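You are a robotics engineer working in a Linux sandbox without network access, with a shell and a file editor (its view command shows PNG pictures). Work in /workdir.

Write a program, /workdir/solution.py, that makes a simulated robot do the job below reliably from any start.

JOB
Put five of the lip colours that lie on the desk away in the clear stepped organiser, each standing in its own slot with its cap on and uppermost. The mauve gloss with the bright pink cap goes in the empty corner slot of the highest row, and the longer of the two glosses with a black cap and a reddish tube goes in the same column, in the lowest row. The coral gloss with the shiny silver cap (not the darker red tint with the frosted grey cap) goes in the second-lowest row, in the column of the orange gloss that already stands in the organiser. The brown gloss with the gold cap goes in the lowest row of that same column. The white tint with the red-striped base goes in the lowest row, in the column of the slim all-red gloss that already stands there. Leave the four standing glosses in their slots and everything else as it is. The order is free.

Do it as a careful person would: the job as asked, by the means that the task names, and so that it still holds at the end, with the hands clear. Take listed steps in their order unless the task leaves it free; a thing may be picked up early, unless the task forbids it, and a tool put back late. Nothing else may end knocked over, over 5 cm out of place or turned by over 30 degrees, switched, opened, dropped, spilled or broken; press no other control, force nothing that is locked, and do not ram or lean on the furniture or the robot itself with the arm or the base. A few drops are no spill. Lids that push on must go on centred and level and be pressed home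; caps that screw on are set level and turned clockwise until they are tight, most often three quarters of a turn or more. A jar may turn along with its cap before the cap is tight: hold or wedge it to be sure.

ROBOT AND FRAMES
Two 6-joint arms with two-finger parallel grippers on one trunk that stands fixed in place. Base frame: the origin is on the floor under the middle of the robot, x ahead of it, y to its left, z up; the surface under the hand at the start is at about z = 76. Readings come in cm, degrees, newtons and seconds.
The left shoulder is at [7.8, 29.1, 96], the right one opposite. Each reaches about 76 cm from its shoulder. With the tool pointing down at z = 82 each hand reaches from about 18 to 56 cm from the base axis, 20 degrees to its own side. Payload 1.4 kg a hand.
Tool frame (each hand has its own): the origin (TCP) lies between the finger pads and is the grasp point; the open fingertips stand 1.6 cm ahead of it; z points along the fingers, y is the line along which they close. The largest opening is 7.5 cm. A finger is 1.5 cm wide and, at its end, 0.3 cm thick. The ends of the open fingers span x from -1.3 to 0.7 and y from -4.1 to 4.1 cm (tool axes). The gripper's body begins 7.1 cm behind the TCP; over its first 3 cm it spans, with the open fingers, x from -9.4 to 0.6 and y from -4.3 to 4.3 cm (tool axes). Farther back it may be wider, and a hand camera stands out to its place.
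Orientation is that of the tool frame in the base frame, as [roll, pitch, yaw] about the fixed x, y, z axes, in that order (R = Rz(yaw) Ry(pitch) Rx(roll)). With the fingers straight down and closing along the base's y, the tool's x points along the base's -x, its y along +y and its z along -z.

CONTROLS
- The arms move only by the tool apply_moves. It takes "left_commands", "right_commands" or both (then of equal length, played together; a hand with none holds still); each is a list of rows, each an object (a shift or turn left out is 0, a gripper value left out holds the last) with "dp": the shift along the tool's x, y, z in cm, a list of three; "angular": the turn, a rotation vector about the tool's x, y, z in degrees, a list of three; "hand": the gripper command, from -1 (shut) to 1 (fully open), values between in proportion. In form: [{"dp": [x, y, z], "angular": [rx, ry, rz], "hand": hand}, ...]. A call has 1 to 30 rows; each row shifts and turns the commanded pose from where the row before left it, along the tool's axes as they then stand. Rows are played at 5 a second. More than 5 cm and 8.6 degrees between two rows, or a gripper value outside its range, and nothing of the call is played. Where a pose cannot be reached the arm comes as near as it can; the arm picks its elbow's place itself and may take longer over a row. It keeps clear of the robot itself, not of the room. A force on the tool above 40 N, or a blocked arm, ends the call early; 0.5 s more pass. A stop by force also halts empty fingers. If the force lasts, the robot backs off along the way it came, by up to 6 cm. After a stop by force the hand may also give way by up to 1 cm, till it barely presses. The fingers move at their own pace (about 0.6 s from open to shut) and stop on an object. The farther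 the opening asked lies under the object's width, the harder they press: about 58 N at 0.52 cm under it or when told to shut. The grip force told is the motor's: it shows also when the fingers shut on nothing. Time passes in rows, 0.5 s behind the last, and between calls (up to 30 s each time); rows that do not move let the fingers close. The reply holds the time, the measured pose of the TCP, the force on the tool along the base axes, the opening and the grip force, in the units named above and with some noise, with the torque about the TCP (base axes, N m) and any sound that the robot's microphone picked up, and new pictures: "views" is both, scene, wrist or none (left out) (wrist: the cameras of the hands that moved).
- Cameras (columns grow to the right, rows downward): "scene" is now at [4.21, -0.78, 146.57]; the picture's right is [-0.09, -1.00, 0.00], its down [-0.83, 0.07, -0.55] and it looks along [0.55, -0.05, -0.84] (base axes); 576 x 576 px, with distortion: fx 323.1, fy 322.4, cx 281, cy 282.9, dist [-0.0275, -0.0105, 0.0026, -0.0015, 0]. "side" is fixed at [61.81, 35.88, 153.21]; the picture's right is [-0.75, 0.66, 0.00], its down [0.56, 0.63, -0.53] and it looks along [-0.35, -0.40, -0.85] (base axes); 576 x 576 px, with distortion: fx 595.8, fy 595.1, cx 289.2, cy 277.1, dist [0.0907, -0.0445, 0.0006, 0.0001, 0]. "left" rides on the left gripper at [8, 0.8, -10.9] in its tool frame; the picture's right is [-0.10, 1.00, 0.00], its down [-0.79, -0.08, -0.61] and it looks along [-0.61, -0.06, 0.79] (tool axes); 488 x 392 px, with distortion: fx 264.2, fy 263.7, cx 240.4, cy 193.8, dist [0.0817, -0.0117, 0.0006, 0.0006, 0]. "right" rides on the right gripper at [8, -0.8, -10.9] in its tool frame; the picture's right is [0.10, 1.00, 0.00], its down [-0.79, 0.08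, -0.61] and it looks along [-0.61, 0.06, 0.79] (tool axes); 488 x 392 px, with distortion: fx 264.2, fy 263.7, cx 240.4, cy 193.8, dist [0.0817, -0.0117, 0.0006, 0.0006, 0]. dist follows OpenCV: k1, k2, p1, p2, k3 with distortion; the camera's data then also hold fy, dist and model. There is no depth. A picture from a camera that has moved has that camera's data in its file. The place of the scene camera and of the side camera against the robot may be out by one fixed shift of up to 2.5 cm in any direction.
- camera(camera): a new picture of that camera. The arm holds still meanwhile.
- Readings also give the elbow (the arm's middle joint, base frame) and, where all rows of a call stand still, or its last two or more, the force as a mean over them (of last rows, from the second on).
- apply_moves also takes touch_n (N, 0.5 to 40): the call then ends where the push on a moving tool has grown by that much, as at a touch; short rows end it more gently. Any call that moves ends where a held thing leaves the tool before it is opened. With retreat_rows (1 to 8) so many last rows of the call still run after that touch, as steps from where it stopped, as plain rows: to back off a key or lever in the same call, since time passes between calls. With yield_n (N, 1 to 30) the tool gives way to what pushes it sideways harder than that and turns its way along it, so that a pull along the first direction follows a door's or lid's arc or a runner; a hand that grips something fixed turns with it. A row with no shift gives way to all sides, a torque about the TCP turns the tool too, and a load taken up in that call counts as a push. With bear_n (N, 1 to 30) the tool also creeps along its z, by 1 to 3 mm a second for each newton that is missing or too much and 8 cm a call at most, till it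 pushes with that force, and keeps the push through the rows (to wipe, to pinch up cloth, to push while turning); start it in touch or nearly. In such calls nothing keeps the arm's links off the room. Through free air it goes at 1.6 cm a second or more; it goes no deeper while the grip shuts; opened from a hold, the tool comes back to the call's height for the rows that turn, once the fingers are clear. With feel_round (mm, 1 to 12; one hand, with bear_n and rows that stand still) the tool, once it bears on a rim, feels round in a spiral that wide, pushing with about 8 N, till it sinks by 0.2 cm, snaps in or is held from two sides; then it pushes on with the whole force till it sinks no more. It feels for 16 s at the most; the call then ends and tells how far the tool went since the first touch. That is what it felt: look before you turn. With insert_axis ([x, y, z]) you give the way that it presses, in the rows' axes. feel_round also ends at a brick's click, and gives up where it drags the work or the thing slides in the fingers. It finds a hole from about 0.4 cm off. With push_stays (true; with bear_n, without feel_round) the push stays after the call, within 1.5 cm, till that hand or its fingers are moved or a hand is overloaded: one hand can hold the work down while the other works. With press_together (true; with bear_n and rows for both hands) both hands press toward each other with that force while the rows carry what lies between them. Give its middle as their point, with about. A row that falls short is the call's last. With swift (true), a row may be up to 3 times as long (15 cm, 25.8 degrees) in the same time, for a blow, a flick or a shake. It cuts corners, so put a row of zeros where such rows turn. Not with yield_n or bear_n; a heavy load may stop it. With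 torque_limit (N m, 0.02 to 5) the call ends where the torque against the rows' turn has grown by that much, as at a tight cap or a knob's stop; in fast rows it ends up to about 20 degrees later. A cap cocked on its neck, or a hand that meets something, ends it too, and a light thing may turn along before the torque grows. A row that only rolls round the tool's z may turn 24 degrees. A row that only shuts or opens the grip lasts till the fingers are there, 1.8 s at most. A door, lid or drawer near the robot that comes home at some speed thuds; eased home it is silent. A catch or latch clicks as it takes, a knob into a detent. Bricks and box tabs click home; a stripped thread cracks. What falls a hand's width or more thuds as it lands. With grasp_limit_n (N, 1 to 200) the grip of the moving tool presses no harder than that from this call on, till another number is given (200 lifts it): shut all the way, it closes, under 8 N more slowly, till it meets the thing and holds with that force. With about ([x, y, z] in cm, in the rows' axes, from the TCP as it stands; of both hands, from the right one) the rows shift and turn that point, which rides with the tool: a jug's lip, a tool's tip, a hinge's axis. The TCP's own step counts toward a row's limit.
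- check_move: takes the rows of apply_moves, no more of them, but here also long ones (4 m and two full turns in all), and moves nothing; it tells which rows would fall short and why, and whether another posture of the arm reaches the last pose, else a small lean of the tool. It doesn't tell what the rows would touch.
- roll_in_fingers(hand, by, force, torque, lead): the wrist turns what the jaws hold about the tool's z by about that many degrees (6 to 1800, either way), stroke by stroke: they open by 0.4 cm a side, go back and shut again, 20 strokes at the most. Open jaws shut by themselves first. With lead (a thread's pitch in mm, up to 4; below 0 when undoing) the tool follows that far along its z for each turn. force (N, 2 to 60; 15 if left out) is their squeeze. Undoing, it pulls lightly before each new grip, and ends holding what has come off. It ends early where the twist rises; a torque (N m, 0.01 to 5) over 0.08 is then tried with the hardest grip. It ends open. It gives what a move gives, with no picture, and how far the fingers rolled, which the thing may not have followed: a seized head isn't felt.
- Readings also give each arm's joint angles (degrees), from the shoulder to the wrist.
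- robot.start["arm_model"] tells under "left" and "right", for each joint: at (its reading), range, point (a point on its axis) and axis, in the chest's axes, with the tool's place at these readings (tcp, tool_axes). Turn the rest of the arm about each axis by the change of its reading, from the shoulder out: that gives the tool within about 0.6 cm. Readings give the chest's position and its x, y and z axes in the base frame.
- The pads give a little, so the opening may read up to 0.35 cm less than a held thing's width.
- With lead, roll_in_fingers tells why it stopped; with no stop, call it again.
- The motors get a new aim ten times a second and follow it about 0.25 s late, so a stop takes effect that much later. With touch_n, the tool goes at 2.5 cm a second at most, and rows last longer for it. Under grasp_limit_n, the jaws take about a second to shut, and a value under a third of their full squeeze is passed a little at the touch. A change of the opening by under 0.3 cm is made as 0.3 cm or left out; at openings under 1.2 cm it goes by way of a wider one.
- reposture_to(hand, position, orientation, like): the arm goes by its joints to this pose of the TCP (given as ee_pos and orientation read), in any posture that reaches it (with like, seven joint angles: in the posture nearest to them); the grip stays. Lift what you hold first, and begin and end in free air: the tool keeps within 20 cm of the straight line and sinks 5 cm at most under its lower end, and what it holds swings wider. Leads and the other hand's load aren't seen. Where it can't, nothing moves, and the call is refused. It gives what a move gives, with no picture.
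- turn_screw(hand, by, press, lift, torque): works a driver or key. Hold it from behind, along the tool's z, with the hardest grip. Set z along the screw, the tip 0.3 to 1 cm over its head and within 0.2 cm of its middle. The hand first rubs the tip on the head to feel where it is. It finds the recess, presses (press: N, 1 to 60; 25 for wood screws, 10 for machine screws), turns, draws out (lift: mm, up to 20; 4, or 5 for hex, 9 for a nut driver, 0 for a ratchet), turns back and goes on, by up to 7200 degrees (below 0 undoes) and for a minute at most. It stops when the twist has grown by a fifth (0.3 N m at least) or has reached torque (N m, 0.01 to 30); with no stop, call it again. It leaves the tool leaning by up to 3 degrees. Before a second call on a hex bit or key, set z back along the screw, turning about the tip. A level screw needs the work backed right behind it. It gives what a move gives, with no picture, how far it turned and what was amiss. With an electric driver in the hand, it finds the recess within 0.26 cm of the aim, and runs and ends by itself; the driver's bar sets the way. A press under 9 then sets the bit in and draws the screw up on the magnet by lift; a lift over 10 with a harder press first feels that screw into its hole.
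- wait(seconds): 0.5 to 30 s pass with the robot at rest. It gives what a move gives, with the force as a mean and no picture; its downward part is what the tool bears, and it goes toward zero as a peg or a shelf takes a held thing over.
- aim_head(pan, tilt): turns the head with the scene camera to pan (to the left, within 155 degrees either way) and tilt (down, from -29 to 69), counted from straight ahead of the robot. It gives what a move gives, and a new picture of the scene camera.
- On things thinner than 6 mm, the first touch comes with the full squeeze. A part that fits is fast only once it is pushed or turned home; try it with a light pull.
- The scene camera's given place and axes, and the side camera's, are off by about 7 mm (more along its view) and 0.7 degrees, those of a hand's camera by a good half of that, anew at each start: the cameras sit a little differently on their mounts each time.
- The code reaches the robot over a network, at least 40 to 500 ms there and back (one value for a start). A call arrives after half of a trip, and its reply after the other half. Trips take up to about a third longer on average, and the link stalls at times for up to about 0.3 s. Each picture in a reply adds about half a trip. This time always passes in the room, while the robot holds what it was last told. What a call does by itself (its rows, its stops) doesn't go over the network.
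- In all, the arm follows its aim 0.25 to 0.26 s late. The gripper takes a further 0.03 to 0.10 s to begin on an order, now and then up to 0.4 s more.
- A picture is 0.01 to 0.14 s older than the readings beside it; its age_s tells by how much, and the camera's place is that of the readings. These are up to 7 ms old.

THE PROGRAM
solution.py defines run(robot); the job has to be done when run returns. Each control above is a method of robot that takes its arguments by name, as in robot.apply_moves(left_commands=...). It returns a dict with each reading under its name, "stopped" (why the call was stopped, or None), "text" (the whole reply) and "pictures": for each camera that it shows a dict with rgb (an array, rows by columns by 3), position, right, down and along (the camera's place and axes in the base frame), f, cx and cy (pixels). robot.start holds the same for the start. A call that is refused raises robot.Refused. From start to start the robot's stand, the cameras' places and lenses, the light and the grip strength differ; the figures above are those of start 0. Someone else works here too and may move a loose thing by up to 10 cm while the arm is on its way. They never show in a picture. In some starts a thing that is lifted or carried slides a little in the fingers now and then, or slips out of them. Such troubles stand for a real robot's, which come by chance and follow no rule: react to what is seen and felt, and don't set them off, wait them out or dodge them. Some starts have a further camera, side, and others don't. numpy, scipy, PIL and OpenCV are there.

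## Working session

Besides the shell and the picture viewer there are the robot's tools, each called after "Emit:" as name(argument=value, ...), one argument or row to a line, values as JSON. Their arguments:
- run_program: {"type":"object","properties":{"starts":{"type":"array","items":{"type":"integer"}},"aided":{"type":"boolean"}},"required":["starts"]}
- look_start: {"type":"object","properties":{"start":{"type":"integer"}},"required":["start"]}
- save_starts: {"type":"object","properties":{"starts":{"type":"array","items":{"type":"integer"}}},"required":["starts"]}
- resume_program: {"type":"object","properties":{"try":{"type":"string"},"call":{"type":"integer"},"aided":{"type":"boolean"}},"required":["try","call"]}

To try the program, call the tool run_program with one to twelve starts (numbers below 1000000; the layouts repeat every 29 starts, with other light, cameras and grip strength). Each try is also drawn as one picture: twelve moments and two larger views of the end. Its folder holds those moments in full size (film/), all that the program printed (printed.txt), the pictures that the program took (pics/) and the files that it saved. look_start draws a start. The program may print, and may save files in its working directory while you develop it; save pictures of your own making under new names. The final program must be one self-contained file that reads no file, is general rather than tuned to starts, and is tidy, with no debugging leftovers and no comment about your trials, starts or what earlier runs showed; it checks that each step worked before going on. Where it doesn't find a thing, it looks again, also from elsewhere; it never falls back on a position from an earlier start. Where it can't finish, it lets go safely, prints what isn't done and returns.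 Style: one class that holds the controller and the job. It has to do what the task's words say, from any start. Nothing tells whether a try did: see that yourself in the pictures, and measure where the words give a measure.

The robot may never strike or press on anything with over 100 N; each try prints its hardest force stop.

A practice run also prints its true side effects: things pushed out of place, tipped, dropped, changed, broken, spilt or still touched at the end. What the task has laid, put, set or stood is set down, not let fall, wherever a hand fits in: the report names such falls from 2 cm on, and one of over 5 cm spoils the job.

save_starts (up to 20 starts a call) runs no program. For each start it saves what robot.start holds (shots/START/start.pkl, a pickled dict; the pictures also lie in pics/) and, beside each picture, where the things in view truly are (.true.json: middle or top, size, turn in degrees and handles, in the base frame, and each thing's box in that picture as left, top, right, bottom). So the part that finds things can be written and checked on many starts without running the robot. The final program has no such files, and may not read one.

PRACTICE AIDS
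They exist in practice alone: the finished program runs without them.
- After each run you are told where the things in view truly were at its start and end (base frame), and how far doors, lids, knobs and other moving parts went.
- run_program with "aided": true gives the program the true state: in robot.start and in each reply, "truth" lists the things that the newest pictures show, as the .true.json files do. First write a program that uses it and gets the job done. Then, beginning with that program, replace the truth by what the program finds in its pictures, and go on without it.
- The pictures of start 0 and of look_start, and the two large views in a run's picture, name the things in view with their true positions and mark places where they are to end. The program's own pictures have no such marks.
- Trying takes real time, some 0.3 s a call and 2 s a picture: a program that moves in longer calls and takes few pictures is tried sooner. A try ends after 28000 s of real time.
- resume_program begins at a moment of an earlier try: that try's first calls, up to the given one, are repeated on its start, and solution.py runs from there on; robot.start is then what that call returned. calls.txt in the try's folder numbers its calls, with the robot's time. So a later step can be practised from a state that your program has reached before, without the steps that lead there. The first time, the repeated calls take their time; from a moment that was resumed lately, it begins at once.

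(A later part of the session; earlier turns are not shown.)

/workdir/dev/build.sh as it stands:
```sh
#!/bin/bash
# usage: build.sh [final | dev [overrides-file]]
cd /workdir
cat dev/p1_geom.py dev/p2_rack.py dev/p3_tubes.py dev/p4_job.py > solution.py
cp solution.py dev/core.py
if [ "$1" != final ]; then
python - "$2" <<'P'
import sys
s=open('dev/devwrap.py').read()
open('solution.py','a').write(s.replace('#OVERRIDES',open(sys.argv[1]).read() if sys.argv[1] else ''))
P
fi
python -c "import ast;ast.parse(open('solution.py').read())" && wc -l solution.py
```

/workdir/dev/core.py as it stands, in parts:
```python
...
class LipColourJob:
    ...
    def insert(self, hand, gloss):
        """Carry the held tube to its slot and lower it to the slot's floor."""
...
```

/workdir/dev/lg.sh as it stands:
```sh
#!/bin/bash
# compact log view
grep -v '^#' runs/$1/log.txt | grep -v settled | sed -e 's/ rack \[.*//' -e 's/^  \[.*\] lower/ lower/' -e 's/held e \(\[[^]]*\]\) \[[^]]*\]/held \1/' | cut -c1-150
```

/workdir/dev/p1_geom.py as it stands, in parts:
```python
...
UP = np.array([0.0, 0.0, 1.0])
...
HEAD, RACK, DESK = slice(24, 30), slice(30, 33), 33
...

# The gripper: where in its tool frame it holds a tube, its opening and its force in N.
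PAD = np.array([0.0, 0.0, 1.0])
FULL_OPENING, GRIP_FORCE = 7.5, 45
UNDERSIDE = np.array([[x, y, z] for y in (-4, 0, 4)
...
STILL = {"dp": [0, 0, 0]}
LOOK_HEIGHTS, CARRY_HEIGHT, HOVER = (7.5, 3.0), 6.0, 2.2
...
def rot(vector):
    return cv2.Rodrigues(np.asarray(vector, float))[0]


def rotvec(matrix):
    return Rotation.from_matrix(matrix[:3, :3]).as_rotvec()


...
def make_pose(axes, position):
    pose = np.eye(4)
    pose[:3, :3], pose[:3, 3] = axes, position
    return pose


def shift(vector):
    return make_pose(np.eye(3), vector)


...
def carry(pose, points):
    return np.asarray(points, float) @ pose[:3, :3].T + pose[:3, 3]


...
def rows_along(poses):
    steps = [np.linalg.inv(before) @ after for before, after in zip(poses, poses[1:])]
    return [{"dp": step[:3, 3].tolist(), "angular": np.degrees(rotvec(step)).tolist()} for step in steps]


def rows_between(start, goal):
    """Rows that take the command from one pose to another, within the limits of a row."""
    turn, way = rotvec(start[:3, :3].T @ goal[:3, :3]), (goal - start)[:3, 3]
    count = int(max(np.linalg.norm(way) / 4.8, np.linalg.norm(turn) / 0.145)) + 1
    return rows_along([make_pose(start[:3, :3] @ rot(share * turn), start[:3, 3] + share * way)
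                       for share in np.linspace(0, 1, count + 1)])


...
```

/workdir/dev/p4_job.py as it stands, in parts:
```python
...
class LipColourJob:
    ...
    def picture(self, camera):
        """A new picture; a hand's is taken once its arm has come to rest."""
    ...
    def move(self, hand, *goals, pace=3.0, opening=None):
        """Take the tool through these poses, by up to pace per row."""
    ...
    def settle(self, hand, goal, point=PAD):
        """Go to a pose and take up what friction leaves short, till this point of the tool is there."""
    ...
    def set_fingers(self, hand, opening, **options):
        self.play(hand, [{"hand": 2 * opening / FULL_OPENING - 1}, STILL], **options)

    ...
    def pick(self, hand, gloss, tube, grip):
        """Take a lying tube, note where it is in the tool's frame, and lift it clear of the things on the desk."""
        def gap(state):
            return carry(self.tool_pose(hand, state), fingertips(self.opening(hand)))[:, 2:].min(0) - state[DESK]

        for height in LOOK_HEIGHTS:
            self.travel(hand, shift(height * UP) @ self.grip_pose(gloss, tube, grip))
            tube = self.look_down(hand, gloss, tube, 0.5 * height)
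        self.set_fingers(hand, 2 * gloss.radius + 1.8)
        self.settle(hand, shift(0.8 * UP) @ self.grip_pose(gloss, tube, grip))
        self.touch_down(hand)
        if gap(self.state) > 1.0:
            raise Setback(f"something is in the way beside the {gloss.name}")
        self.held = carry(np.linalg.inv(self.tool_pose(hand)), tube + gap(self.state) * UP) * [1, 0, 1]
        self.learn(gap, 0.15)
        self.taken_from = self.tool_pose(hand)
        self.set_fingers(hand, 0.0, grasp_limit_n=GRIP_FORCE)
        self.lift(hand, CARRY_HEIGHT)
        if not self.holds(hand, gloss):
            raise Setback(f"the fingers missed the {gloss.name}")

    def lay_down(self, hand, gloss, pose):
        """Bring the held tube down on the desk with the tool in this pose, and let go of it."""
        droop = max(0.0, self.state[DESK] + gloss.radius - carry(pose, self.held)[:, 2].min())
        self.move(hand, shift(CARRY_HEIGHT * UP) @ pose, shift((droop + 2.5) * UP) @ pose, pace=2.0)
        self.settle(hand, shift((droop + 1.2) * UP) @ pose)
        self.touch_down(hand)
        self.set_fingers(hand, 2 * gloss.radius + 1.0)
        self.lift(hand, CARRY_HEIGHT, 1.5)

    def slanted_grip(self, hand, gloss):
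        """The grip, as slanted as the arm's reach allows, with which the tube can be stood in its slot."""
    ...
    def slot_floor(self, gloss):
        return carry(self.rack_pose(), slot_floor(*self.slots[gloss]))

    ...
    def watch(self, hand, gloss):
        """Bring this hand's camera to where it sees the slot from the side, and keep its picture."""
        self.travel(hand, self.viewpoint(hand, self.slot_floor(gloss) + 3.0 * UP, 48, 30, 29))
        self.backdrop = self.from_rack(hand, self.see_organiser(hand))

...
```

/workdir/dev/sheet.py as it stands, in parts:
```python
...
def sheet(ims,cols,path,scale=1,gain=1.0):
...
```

```bash
cd /workdir && awk '{printf "%s:%s%s ", $1, substr($4,1,1), ($1%10==0? "@" int($2):"")}' runs/019_start83020/calls.txt | fold -w 220; echo; ls runs/019_start83020/pics | grep png | tr '\n' ' ' | fold -w 220
```

```text
1:a 2:w 3:c 4:a 5:w 6:c 7:a 8:a 9:w 10:c@17 11:a 12:w 13:c 14:a 15:w 16:c 17:a 18:w 19:c 20:a@37 21:w 22:w 23:c 24:a 25:w 26:c 27:a 28:w 29:c 30:a@55 31:w 32:c 33:c 34:c 35:c 36:c 37:c 38:c 39:c 40:c@61 41:c 42:c 43:a 44
:w 45:c 46:a 47:w 48:c 49:a 50:a@73 51:a 52:a 53:a 54:a 55:a 56:a 57:a 58:a 59:a 60:a@96 61:a 62:w 63:c 64:a 65:w 66:c 67:a 68:w 69:c 70:a@112 71:a 72:a 73:a 74:a 75:a 76:a 77:a 78:w 79:c 80:a@133 81:w 82:c 83:w 84:c 85:
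a 86:a 87:a 88:a 89:a 90:a@146 91:a 92:w 93:c 94:w 95:w 96:c 97:a 98:a 99:a 100:a@158 101:a 102:a 103:w 104:c 105:w 106:c 107:a 108:a 109:a 110:a@170 111:a 112:a 113:w 114:c 115:a 116:a 117:a 118:a 119:c 120:c@191 121:c 
122:c 123:c 124:c 125:c 126:c 127:c 128:c 129:a 130:w@198 131:c 132:a 133:w 134:c 135:a 136:a 137:a 138:a 139:a 140:a@214 141:a 142:a 143:a 144:a 145:a 146:a 147:a 148:w 149:c 150:a@237 151:w 152:c 153:a 154:w 155:c 156:
a 157:a 158:a 159:a 160:a@252 161:a 162:a 163:w 164:c 165:a 166:w 167:c 168:w 169:w 170:c@267 171:a 172:a 173:a 174:a 175:w 176:c 177:w 178:c 179:a 180:a@279 181:a 182:a 183:w 184:c 185:w 186:c 187:a 188:a 189:a 190:a@29
0 191:w 192:c 193:w 194:c 195:a 196:a 197:a 198:a 199:a 200:a@306 201:a 202:a 203:a 204:a 205:a 206:a 207:a 208:a 209:w 210:c@323 211:a 212:c 213:a 214:w 215:c 216:a 217:w 218:c 219:a 220:w@343 221:c 222:a 223:a 224:a 22
5:a 226:a 227:a 228:a 229:w 230:c@362 231:a 232:w 233:c 234:w 235:c 236:a 237:a 238:a 239:a 240:w@374 241:c 242:w 243:c 244:a 245:a 246:a 247:a 248:w 249:c 250:w@386 251:c 252:a 253:a 254:a 255:a 256:w 257:c 258:w 259:c 
260:a@397 261:a 262:a 263:a 264:a 265:a 266:a 267:a 268:a 269:a 270:a@417 271:a 272:a 273:a 274:w 275:w 276:c 277:a 278:c 279:a 280:w@438 281:c 282:a 283:w 284:c 285:a 286:w 287:c 288:a 289:a 290:a@453 291:a 292:a 293:a 
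294:a 295:w 296:c 297:a 298:w 299:c 300:w@470 301:c 302:a 303:a 304:a 305:a 306:w 307:w 308:c 309:w 310:c@481 311:a 312:a 313:a 314:a 315:w 316:c 317:w 318:c 319:a 320:a@493 321:a 322:a 323:w 324:c 325:w 326:c 327:a 328:
a 329:a 330:a@505 331:a 332:a 333:a 334:a 335:a 336:a 337:a 338:a 339:a 340:a@527 341:w 342:c 343:a 344:c 345:a 346:w 347:c 348:a 349:w 350:c@546 351:a 352:w 353:c 354:a 355:a 356:a 357:a 358:a 359:a 360:a@566 361:w 362:
c 363:a 364:w 365:c 366:w 367:c 368:a 369:a 370:a@578 371:a 372:w 373:c 374:w 375:c 376:a 377:a 378:a 379:a 380:w@589 381:c 382:w 383:c 384:a 385:a 386:a 387:a 388:w 389:c 390:w@601 391:c 392:a 393:a 394:a 395:a 396:a 39
7:w 398:c 399:w 400:c@612 401:a 402:a 403:a 404:a 405:a 406:a 407:a 408:a 409:a 410:a@624 411:w 412:c 413:w 414:c 415:a 416:a 417:a 418:a 419:a 420:a@635 421:a 422:w 423:c 424:a 425:a 426:a 427:a 428:c 429:c 430:c@654 43
1:c 432:c 433:c 434:c 435:c 436:c 437:c 438:a 439:w 440:c@661 441:a 442:w 443:c 444:a 445:a 446:a 447:a 448:a 449:a 450:a@678 451:a 452:a 453:a 454:a 455:a 456:a 457:a 458:w 459:c 460:a@701 461:w 462:c 463:a 464:w 465:c 
466:a 467:a 468:a 469:a 470:a@716 471:a 472:a 473:w 474:c 475:a 476:w 477:c 478:w 479:c 480:a@734 481:a 482:a 483:a 484:a 485:a 486:w 487:c 488:w 489:c 490:a@746 491:a 492:a 493:a 494:a 495:a 496:a 497:w 498:c 499:w 500:
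c@756 501:a 502:a 503:a 504:a 505:a 506:a 507:w 508:c 509:a 510:a@773 511:a 512:a 513:c 514:c 515:c 516:c 517:c 518:c 519:c 520:c@784 521:c 522:c 523:a 524:w 525:c 526:a 527:w 528:c 529:a 530:a@796 531:a 532:a 533:a 534:
a 535:a 536:a 537:a 538:a 539:a 540:a@819 541:a 542:w 543:c 544:a 545:w 546:c 547:a 548:w 549:c 550:a@834 551:a 552:a 553:a 554:a 555:a 556:a 557:w 558:c 559:a 560:w@855 561:c 562:w 563:c 564:a 565:a 566:a 567:a 568:a 56
9:a 570:w@867 571:c 572:w 573:c 574:a 575:a 576:a 577:a 578:a 579:a 580:w@879 581:c 582:w 583:c 584:a 585:a 586:a 587:a 588:a 589:w 590:c@893 591:a 592:a 593:a 594:a 595:c 596:c 597:c 598:c 599:c 600:c@908 601:c 602:c 60
3:c 604:c 605:a 606:w 607:c 608:a 609:w 610:c@917 611:a 612:a 613:a 614:a 615:a 616:a 617:a 618:a 619:a 620:a@937 621:a 622:a 623:a 624:a 625:a 626:a 627:a 628:a 629:a 630:a@955 631:a 632:a 633:a 634:a 635:a 636:a 637:a 
638:a 639:a 640:a@976 641:a 642:w 643:c 644:a 645:c 646:c 647:c 648:c 649:c 650:c@989 651:c 652:c 653:c 654:c 655:a 656:w 657:c 658:a 659:w 660:c@999 661:a 662:a 663:a 664:a 665:a 666:a 667:a 668:a 669:a 670:a@1023 671:a
 672:a 673:a 674:w 675:c 676:a 677:w 678:c 679:a 680:w@1039 681:c 682:a 683:a 684:a 685:a 686:a 687:a 688:a 689:w 690:c@1058 691:a 692:w 693:c 694:w 695:c 696:a 697:a 698:a 699:a 700:a@1071 701:a 702:w 703:c 704:w 705:c 
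706:a 707:a 708:a 709:a 710:a@1083 711:a 712:w 713:c 714:w 715:c 716:a 717:a 718:a 719:a 720:a@1097 721:w 722:c 723:a 724:a 
000_left.png 000_right.png 000_scene.png 000_side.png 003_left.png 007_right.png 008_scene.png 012_left.png 016_left.png 019_left.png 023_left.png 028_right.png 032_right.png 036_right.png 040_right.png 041_scene.png 054
_left.png 057_left.png 077_right.png 081_left.png 084_left.png 097_left.png 100_right.png 103_left.png 113_right.png 116_left.png 125_right.png 128_left.png 137_right.png 143_scene.png 155_left.png 159_left.png 176_right
.png 180_left.png 183_left.png 193_left.png 196_right.png 200_left.png 206_right.png 208_left.png 215_right.png 217_left.png 223_right.png 226_left.png 243_right.png 246_scene.png 249_right.png 252_left.png 255_left.png 
265_left.png 269_right.png 271_left.png 277_right.png 279_left.png 285_right.png 288_left.png 294_right.png 296_left.png 314_right.png 317_scene.png 320_right.png 323_left.png 326_left.png 336_left.png 339_right.png 341_
left.png 348_right.png 351_left.png 357_right.png 359_left.png 365_right.png 367_left.png 384_right.png 387_scene.png 390_right.png 393_left.png 396_left.png 406_left.png 409_right.png 411_left.png 417_right.png 419_left
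.png 425_right.png 427_left.png 434_right.png 436_left.png 443_right.png 445_left.png 457_right.png 459_left.png 469_right.png 474_scene.png 486_right.png 489_right.png 506_left.png 509_right.png 512_right.png 522_right.
png 525_left.png 527_right.png 535_left.png 537_right.png 546_left.png 548_right.png 557_left.png 562_scene.png 574_right.png 577_right.png 593_left.png 596_right.png 599_right.png 608_right.png 611_left.png 613_right.pn
g 622_left.png 624_right.png 632_left.png 634_right.png 641_left.png 646_scene.png 658_left.png 661_left.png 695_right.png 697_scene.png 709_left.png 712_left.png 727_right.png 730_left.png 733_left.png 743_left.png 746_
right.png 748_left.png 756_right.png 758_left.png 766_right.png 768_left.png 776_right.png 
```

```bash
cd /workdir && dev/lg.sh 020_start83020 | sed -n 1,200p | grep -n "=====\|!!!!!\|short" | head -40; cat dev/sheet.py
```

```text
1:===== mauve gloss with the pink cap
14:  short by 1.8
38:===== long gloss with the black cap
43:  short by 1.9
63:!!!!! setback the long gloss with the black cap would not line up with its slot #201
86:!!!!! setback the long gloss with the black cap would not line up with its slot #266
100:!!!!! setback the left hand does not get to its place #308
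155:!!!!! setback the long gloss with the black cap would not go into its slot #446
178:!!!!! setback the long gloss with the black cap would not line up with its slot #512
import pickle,sys,numpy as np,cv2
def sheet(ims,cols,path,scale=1,gain=1.0):
    h=max(i.shape[0] for i in ims); w=max(i.shape[1] for i in ims)
    rows=(len(ims)+cols-1)//cols
    M=np.zeros((rows*h,cols*w,3),np.uint8)
    for k,i in enumerate(ims):
        i=np.clip(i.astype(float)*gain,0,255).astype(np.uint8)
        M[k//cols*h:k//cols*h+i.shape[0],k%cols*w:k%cols*w+i.shape[1]]=i
        cv2.putText(M,str(k),(k%cols*w+3,k//cols*h+14),0,0.5,(255,255,0),1)
    if scale!=1: M=cv2.resize(M,None,fx=scale,fy=scale,interpolation=cv2.INTER_CUBIC if scale>1 else cv2.INTER_AREA)
    cv2.imwrite(path,M[...,::-1])
if __name__=='__main__':
    L=pickle.load(open(sys.argv[1],'rb'))
    idx=eval(sys.argv[2]); cols=int(sys.argv[3]); sc=float(sys.argv[4]) if len(sys.argv)>4 else 1
    sheet([L[i]['pictures'][L[i]['cam']]['rgb'] for i in idx],cols,'viz/a.png',sc,1.4)
```

```bash
cd /workdir && sed -n 603,645p runs/019_start83020/calls.txt | awk '{printf "%s:%s@%s ", $1, substr($4,1,1), $2}'; ls runs/019_start83020/film; python - <<'E'
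import sys; sys.path.insert(0,'dev')
from sheet import sheet
import cv2
d='runs/019_start83020/pics/'
sheet([cv2.imread(d+n+'.png')[...,::-1] for n in ('646_scene','658_left','661_left','697_scene','709_left','712_left')],3,'viz/a.png',1,1.2)
E
```

```text
603:c@908.8 604:c@909.1 605:a@913.1 606:w@914.4 607:c@914.6 608:a@916.4 609:w@917.6 610:c@917.8 611:a@919.7 612:a@921.0 613:a@922.2 614:a@925.8 615:a@927.7 616:a@929.1 617:a@931.4 618:a@935.2 619:a@936.6 620:a@937.7 621:a@941.7 622:a@943.2 623:a@945.0 624:a@946.1 625:a@947.8 626:a@949.3 627:a@950.9 628:a@952.5 629:a@953.9 630:a@955.9 631:a@957.8 632:a@959.2 633:a@960.4 634:a@961.6 635:a@965.1 636:a@967.1 637:a@968.5 638:a@970.4 639:a@972.0 640:a@976.1 641:a@980.5 642:w@981.7 643:c@982.0 644:a@987.2 645:c@987.5 00_0s.png
01_49s.png
02_86s.png
03_145s.png
04_225s.png
05_329s.png
06_431s.png
07_566s.png
08_687s.png
09_824s.png
10_954s.png
11_1109s.png
```

View /workdir/viz/a.png

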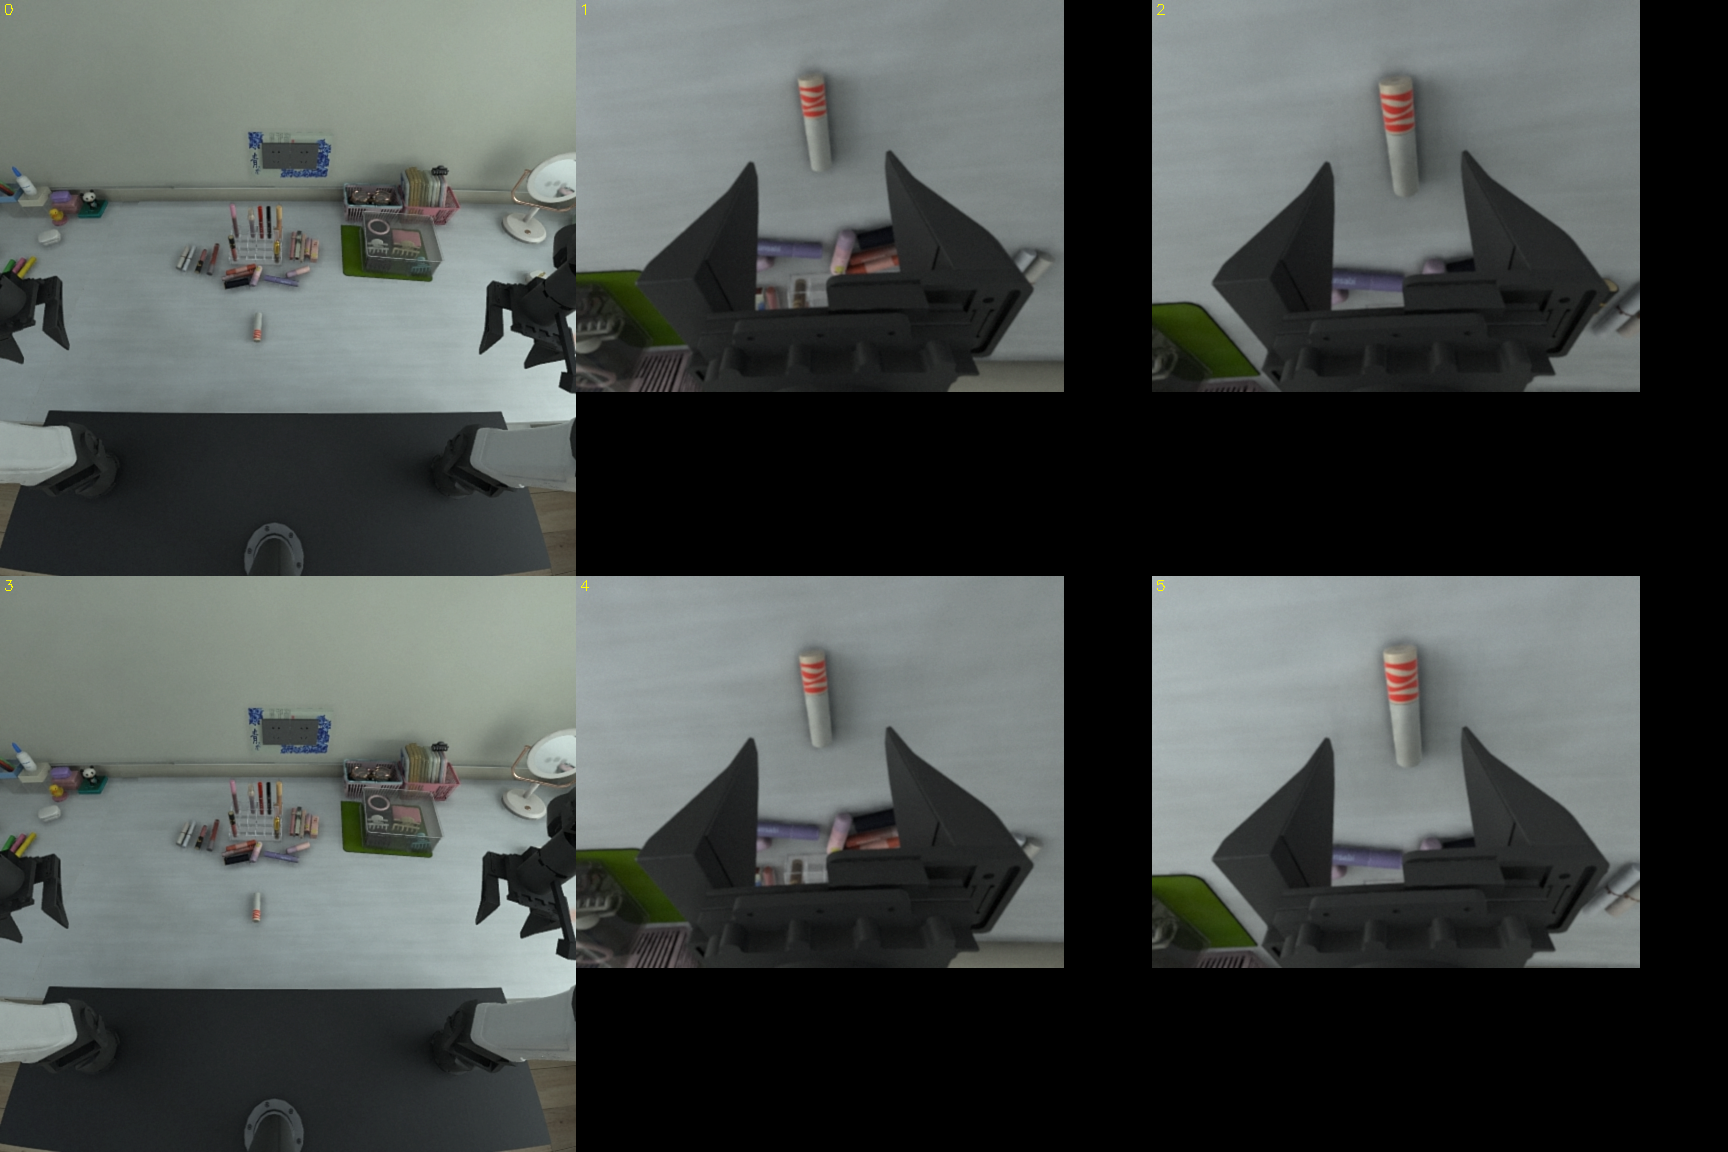

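View /workdir/runs/019_start83020/film/10_954s.png

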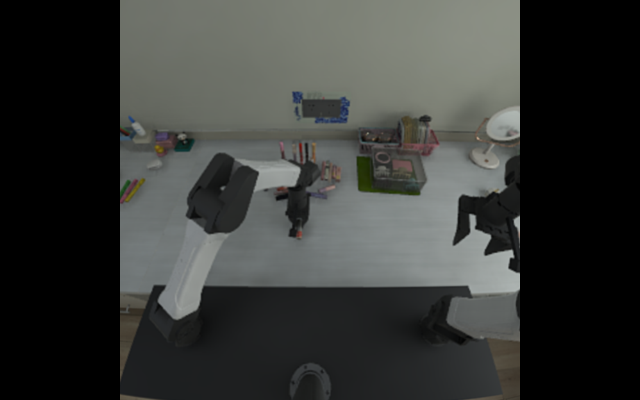

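```bash
cd /workdir && cat > solution.py <<'E'
def run(robot):
    print(robot.start["text"])
E
```

```text
(no output)
```

Emit:
resume_program(
  try="019_start83020",
  call=619,
  aided=true,
)

```text
start 83020: the program ran to its end; ended at 937 s after 0 calls; force stops 1, the hardest at 48 N; side effects: lip striped/cap is still touched; picture: runs/023_start83020/film.png
truly, at the start (base frame, cm): pink-cap lip gloss middle [37.6, 21.0, 76.7], turned -90.0 degrees; back row first slot top [68.6, 12.6, 78.7], turned -91.0 degrees; silver-cap lip gloss middle [36.2, -3.0, 76.8], turned -90.0 degrees; second row sixth slot top [63.3, 0.2, 77.1], turned -91.0 degrees; long red black-cap lip gloss middle [36.4, 13.0, 76.8], turned -90.0 degrees; front row first slot top [61.1, 12.7, 76.3], turned -91.0 degrees; red-striped lip tint middle [36.8, 5.0, 76.9], turned -90.0 degrees; front row fourth slot top [60.9, 5.2, 76.3], turned -91.0 degrees; gold-cap lip gloss middle [37.6, -11.0, 76.8], turned -90.0 degrees; front row sixth slot top [60.8, 0.2, 76.3], turned -91.0 degrees; long red black-cap lip gloss cap middle [38.9, 13.0, 76.8], turned -90.0 degrees; silver-cap lip gloss cap middle [38.9, -3.0, 76.8], turned -90.0 degrees; gold-cap lip gloss cap middle [39.8, -11.0, 76.8], turned -90.0 degrees; pink-cap lip gloss cap middle [40.5, 21.0, 76.7], turned -90.0 degrees; red-striped lip tint cap middle [39.7, 5.0, 76.9], turned -90.0 degrees; black lipstick middle [51.8, 13.5, 77.0], turned -166.0 degrees
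truly, at the end (base frame, cm): pink-cap lip gloss middle [68.5, 12.5, 83.3], turned 176.0 degrees; back row first slot top [68.6, 12.6, 78.7], turned -91.0 degrees; silver-cap lip gloss middle [63.4, 0.4, 80.3], turned -60.0 degrees; second row sixth slot top [63.3, 0.2, 77.1], turned -91.0 degrees; long red black-cap lip gloss middle [61.1, 12.7, 79.7], turned -147.0 degrees; front row first slot top [61.1, 12.7, 76.3], turned -91.0 degrees; red-striped lip tint middle [29.6, 26.6, 78.0], turned -31.0 degrees; front row fourth slot top [60.9, 5.2, 76.3], turned -91.0 degrees; gold-cap lip gloss middle [60.8, 0.3, 78.9], turned -62.0 degrees; front row sixth slot top [60.8, 0.2, 76.3], turned -91.0 degrees; red-striped lip tint cap middle [30.2, 27.3, 80.6], turned -31.0 degrees; black lipstick middle [51.8, 13.5, 77.0], turned -166.0 degrees; flower-cap lip gloss cap middle [55.0, 12.3, 76.7], turned 16.0 degrees; black lipstick cap middle [52.5, 10.4, 77.0], turned -166.0 degrees; frosted-cap lip tint cap middle [60.3, 19.2, 76.9], turned 86.0 degrees; short pink black-cap lip gloss cap middle [59.8, 22.8, 76.8], turned 83.0 degrees
truly, parts that move: teal hair claw jaw turns from 0 (shut) to 50 (open) degrees: -0 at the start, -0 to -0 on the way, -0 at the end; maroon hair claw jaw turns from 0 (shut) to 50 (open) degrees: -0 at the start, -0 to -0 on the way, -0 at the end
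time_s: 936.6
left_ee_pos: [29.86, 27.1, 82.96]
left_orientation: [-179.8, 0.0, -132.4]
left_contact_force: [-1.6, 0.7, 5.8]
left_wrist_torque: [-0.05, 0.2, 0.0]
left_opening: 1.7
left_grasp_force: 50.2
left_joint angles: [-0.8, 9.9, 0.0, 130.4, 39.6, 89.9, 46.7]
left_elbow: [12.5, 30.11, 121.99]
right_ee_pos: [22.99, -40.43, 97.57]
right_orientation: [179.0, 3.8, 160.6]
right_contact_force: [0.1, 0.9, 0.9]
right_wrist_torque: [0.01, 0.0, 0.01]
right_opening: 7.49
right_grasp_force: 0.1
right_joint angles: [-30.5, -9.8, 0.0, 113.9, 72.3, 88.3, -11.1]
right_elbow: [3.9, -28.71, 122.01]
left joints allow a turn about the tool's z of: [180.0, -70.0]
chest position: [-0.02, -0.0, 96.0]
chest axes: [[1.0, 0.0, 0.0001], [0.0, 1.0, 0.0], [-0.0001, 0.0, 1.0]]
head pan, tilt: [-0.1, 55.0]
stops so far: 1, the hardest at 48 N
stopped in row 3 (left hand): the force on the tool passed its limit at 48 N (the readings are from after the stop); the commanded pose is now the measured one
```

```bash
cd /workdir && cat dev/p1_geom.py > solution.py && cat >> solution.py <<'E'
np.set_printoptions(precision=2, suppress=True)
def run(robot):
    R = [robot.start]
    def pose():
        r, p, y = np.radians(R[0]["left_orientation"])
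        return make_pose(rot([0, 0, y]) @ rot([0, p, 0]) @ rot([r, 0, 0]), R[0]["left_ee_pos"])
    def show(tag):
        T = {t['name']: t for t in robot.camera(camera='left')['truth']}
        r = R[0]
        print(tag, r['left_ee_pos'], r['left_contact_force'], r['left_opening'], r['left_grasp_force'], r['stopped'], [T[n]['centre'] for n in ('red-striped lip tint', 'red-striped lip tint cap') if n in T])
    def go(goal, **k):
        R[0] = robot.apply_moves(left_commands=rows_between(pose(), goal) + [STILL], **k)
    show('start')
    goal = make_pose(rot([0, 0, np.radians(-132.4)]) @ rot([np.pi, 0, 0]), [29.86, 27.1, pose()[2, 3] + 0.5])
    a = pose(); n = 14; turn = rotvec(a[:3, :3].T @ goal[:3, :3])
    rows = rows_along([make_pose(a[:3, :3] @ rot(s * turn), a[:3, 3] + s * (goal - a)[:3, 3]) for s in np.linspace(0, 1, n)])
    R[0] = robot.apply_moves(left_commands=rows + [STILL]); show('over')
    R[0] = robot.apply_moves(left_commands=[{"hand": -1}, STILL], grasp_limit_n=8); show('light')
    for k in range(5):
        go(shift(-1.2 * UP) @ pose()); show('down')
E
```

```text
(no output)
```

Emit:
resume_program(
  try="019_start83020",
  call=617,
  aided=true,
)

```text
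start 83020: the program ran to its end; ended at 945 s after 15 calls; force stops 0; side effects: lip striped/cap is still touched; picture: runs/024_start83020/film.png
truly, at the start (base frame, cm): pink-cap lip gloss middle [37.6, 21.0, 76.7], turned -90.0 degrees; back row first slot top [68.6, 12.6, 78.7], turned -91.0 degrees; silver-cap lip gloss middle [36.2, -3.0, 76.8], turned -90.0 degrees; second row sixth slot top [63.3, 0.2, 77.1], turned -91.0 degrees; long red black-cap lip gloss middle [36.4, 13.0, 76.8], turned -90.0 degrees; front row first slot top [61.1, 12.7, 76.3], turned -91.0 degrees; red-striped lip tint middle [36.8, 5.0, 76.9], turned -90.0 degrees; front row fourth slot top [60.9, 5.2, 76.3], turned -91.0 degrees; gold-cap lip gloss middle [37.6, -11.0, 76.8], turned -90.0 degrees; front row sixth slot top [60.8, 0.2, 76.3], turned -91.0 degrees; long red black-cap lip gloss cap middle [38.9, 13.0, 76.8], turned -90.0 degrees; silver-cap lip gloss cap middle [38.9, -3.0, 76.8], turned -90.0 degrees; gold-cap lip gloss cap middle [39.8, -11.0, 76.8], turned -90.0 degrees; pink-cap lip gloss cap middle [40.5, 21.0, 76.7], turned -90.0 degrees; red-striped lip tint cap middle [39.7, 5.0, 76.9], turned -90.0 degrees; black lipstick middle [51.8, 13.5, 77.0], turned -166.0 degrees
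truly, at the end (base frame, cm): pink-cap lip gloss middle [68.5, 12.5, 83.3], turned 176.0 degrees; back row first slot top [68.6, 12.6, 78.7], turned -91.0 degrees; silver-cap lip gloss middle [63.4, 0.4, 80.3], turned -60.0 degrees; second row sixth slot top [63.3, 0.2, 77.1], turned -91.0 degrees; long red black-cap lip gloss middle [61.1, 12.7, 79.7], turned -147.0 degrees; front row first slot top [61.1, 12.7, 76.3], turned -91.0 degrees; red-striped lip tint middle [29.3, 24.8, 76.9], turned -39.0 degrees; front row fourth slot top [60.9, 5.2, 76.3], turned -91.0 degrees; gold-cap lip gloss middle [60.8, 0.3, 78.9], turned -62.0 degrees; front row sixth slot top [60.8, 0.2, 76.3], turned -91.0 degrees; red-striped lip tint cap middle [31.1, 26.9, 76.9], turned -39.0 degrees; black lipstick middle [51.8, 13.5, 77.0], turned -166.0 degrees; flower-cap lip gloss cap middle [55.0, 12.3, 76.7], turned 16.0 degrees; black lipstick cap middle [52.5, 10.4, 77.0], turned -166.0 degrees; frosted-cap lip tint cap middle [60.3, 19.2, 76.9], turned 86.0 degrees; short pink black-cap lip gloss cap middle [59.8, 22.8, 76.8], turned 83.0 degrees
truly, parts that move: teal hair claw jaw turns from 0 (shut) to 50 (open) degrees: -0 at the start, -0 to -0 on the way, -0 at the end; maroon hair claw jaw turns from 0 (shut) to 50 (open) degrees: -0 at the start, -0 to -0 on the way, -0 at the end
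start [38.48, 4.64, 81.52] [-0.6, -0.5, -2.2] 1.7 50.2 None [[36.3, 5.3, 80.7], [39.1, 5.3, 80.6]]
over [30.06, 26.84, 82.3] [2.0, -1.5, -0.8] 1.7 49.8 None [[29.0, 25.2, 79.7], [30.5, 27.0, 81.2]]
light [30.02, 26.81, 82.31] [2.4, -1.1, -1.5] 1.76 11.1 None [[29.0, 25.2, 79.7], [30.5, 27.0, 81.2]]
down [30.33, 26.82, 81.47] [-0.1, -0.1, 2.5] 1.76 11.1 None [[29.3, 25.2, 78.9], [30.8, 27.0, 80.5]]
down [30.21, 26.82, 80.33] [0.3, -0.3, 1.7] 1.76 11.1 None [[29.2, 25.2, 77.7], [30.7, 27.0, 79.3]]
down [30.4, 26.74, 79.37] [-0.9, -0.5, 3.8] 1.76 8.8 None [[29.2, 24.9, 77.4], [30.9, 26.9, 78.4]]
down [30.49, 26.7, 78.18] [0.8, -0.1, 3.3] 1.76 8.8 None [[29.3, 24.8, 77.0], [31.0, 27.0, 77.1]]
down [30.51, 26.68, 77.9] [-0.4, 0.6, 13.3] 1.76 8.6 None [[29.3, 24.8, 76.9], [31.1, 27.0, 76.9]]
```

```bash
cd /workdir && python - <<'E'
p='dev/p4_job.py'; s=open(p).read()
s=s.replace('''self.slot_floor(gloss) + 3.0 * UP, 48, 30, 29))''','''self.slot_floor(gloss) + 3.0 * UP, 48, 30, 33))''')
s=s.replace('''        """Bring this hand's camera to where it sees the slot from the side, and keep its picture."""''','''        """Bring this hand's camera to where it sees the slot, clear of the other hand, and keep its picture."""''')
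old=s[s.index('    def lay_down('):s.index('        self.settle(hand, shift((droop + 1.2)')]
new='''    def lay_down(self, hand, gloss, pose):
        """Bring the held tube down on the desk with the tool in this pose, and let go of it.

        It comes down in a light grip, so that the desk levels a tube that has turned in the fingers.
        """
        droop = max(0.0, self.state[DESK] + gloss.radius - carry(pose, self.held)[:, 2].min())
        self.move(hand, shift(CARRY_HEIGHT * UP) @ pose, pace=2.0)
        self.set_fingers(hand, 0.0, grasp_limit_n=LIGHT_GRIP)
        self.move(hand, shift((droop + 2.5) * UP) @ pose, pace=1.0)
'''
s=s.replace(old,new)
s=s.replace('grasp_limit_n=GRIP_FORCE','grasp_limit_n=FIRM_GRIP')
open(p,'w').write(s)
p='dev/p1_geom.py'; s=open(p).read()
s=s.replace('FULL_OPENING, GRIP_FORCE = 7.5, 45','FULL_OPENING, FIRM_GRIP, LIGHT_GRIP = 7.5, 45, 9').replace('its opening and its force in N','its opening and its forces in N')
open(p,'w').write(s)
E
grep -n GRIP_FORCE dev/p*.py dev/devwrap.py dev/ov_*.py; dev/build.sh dev
```

```text
1439 solution.py
```

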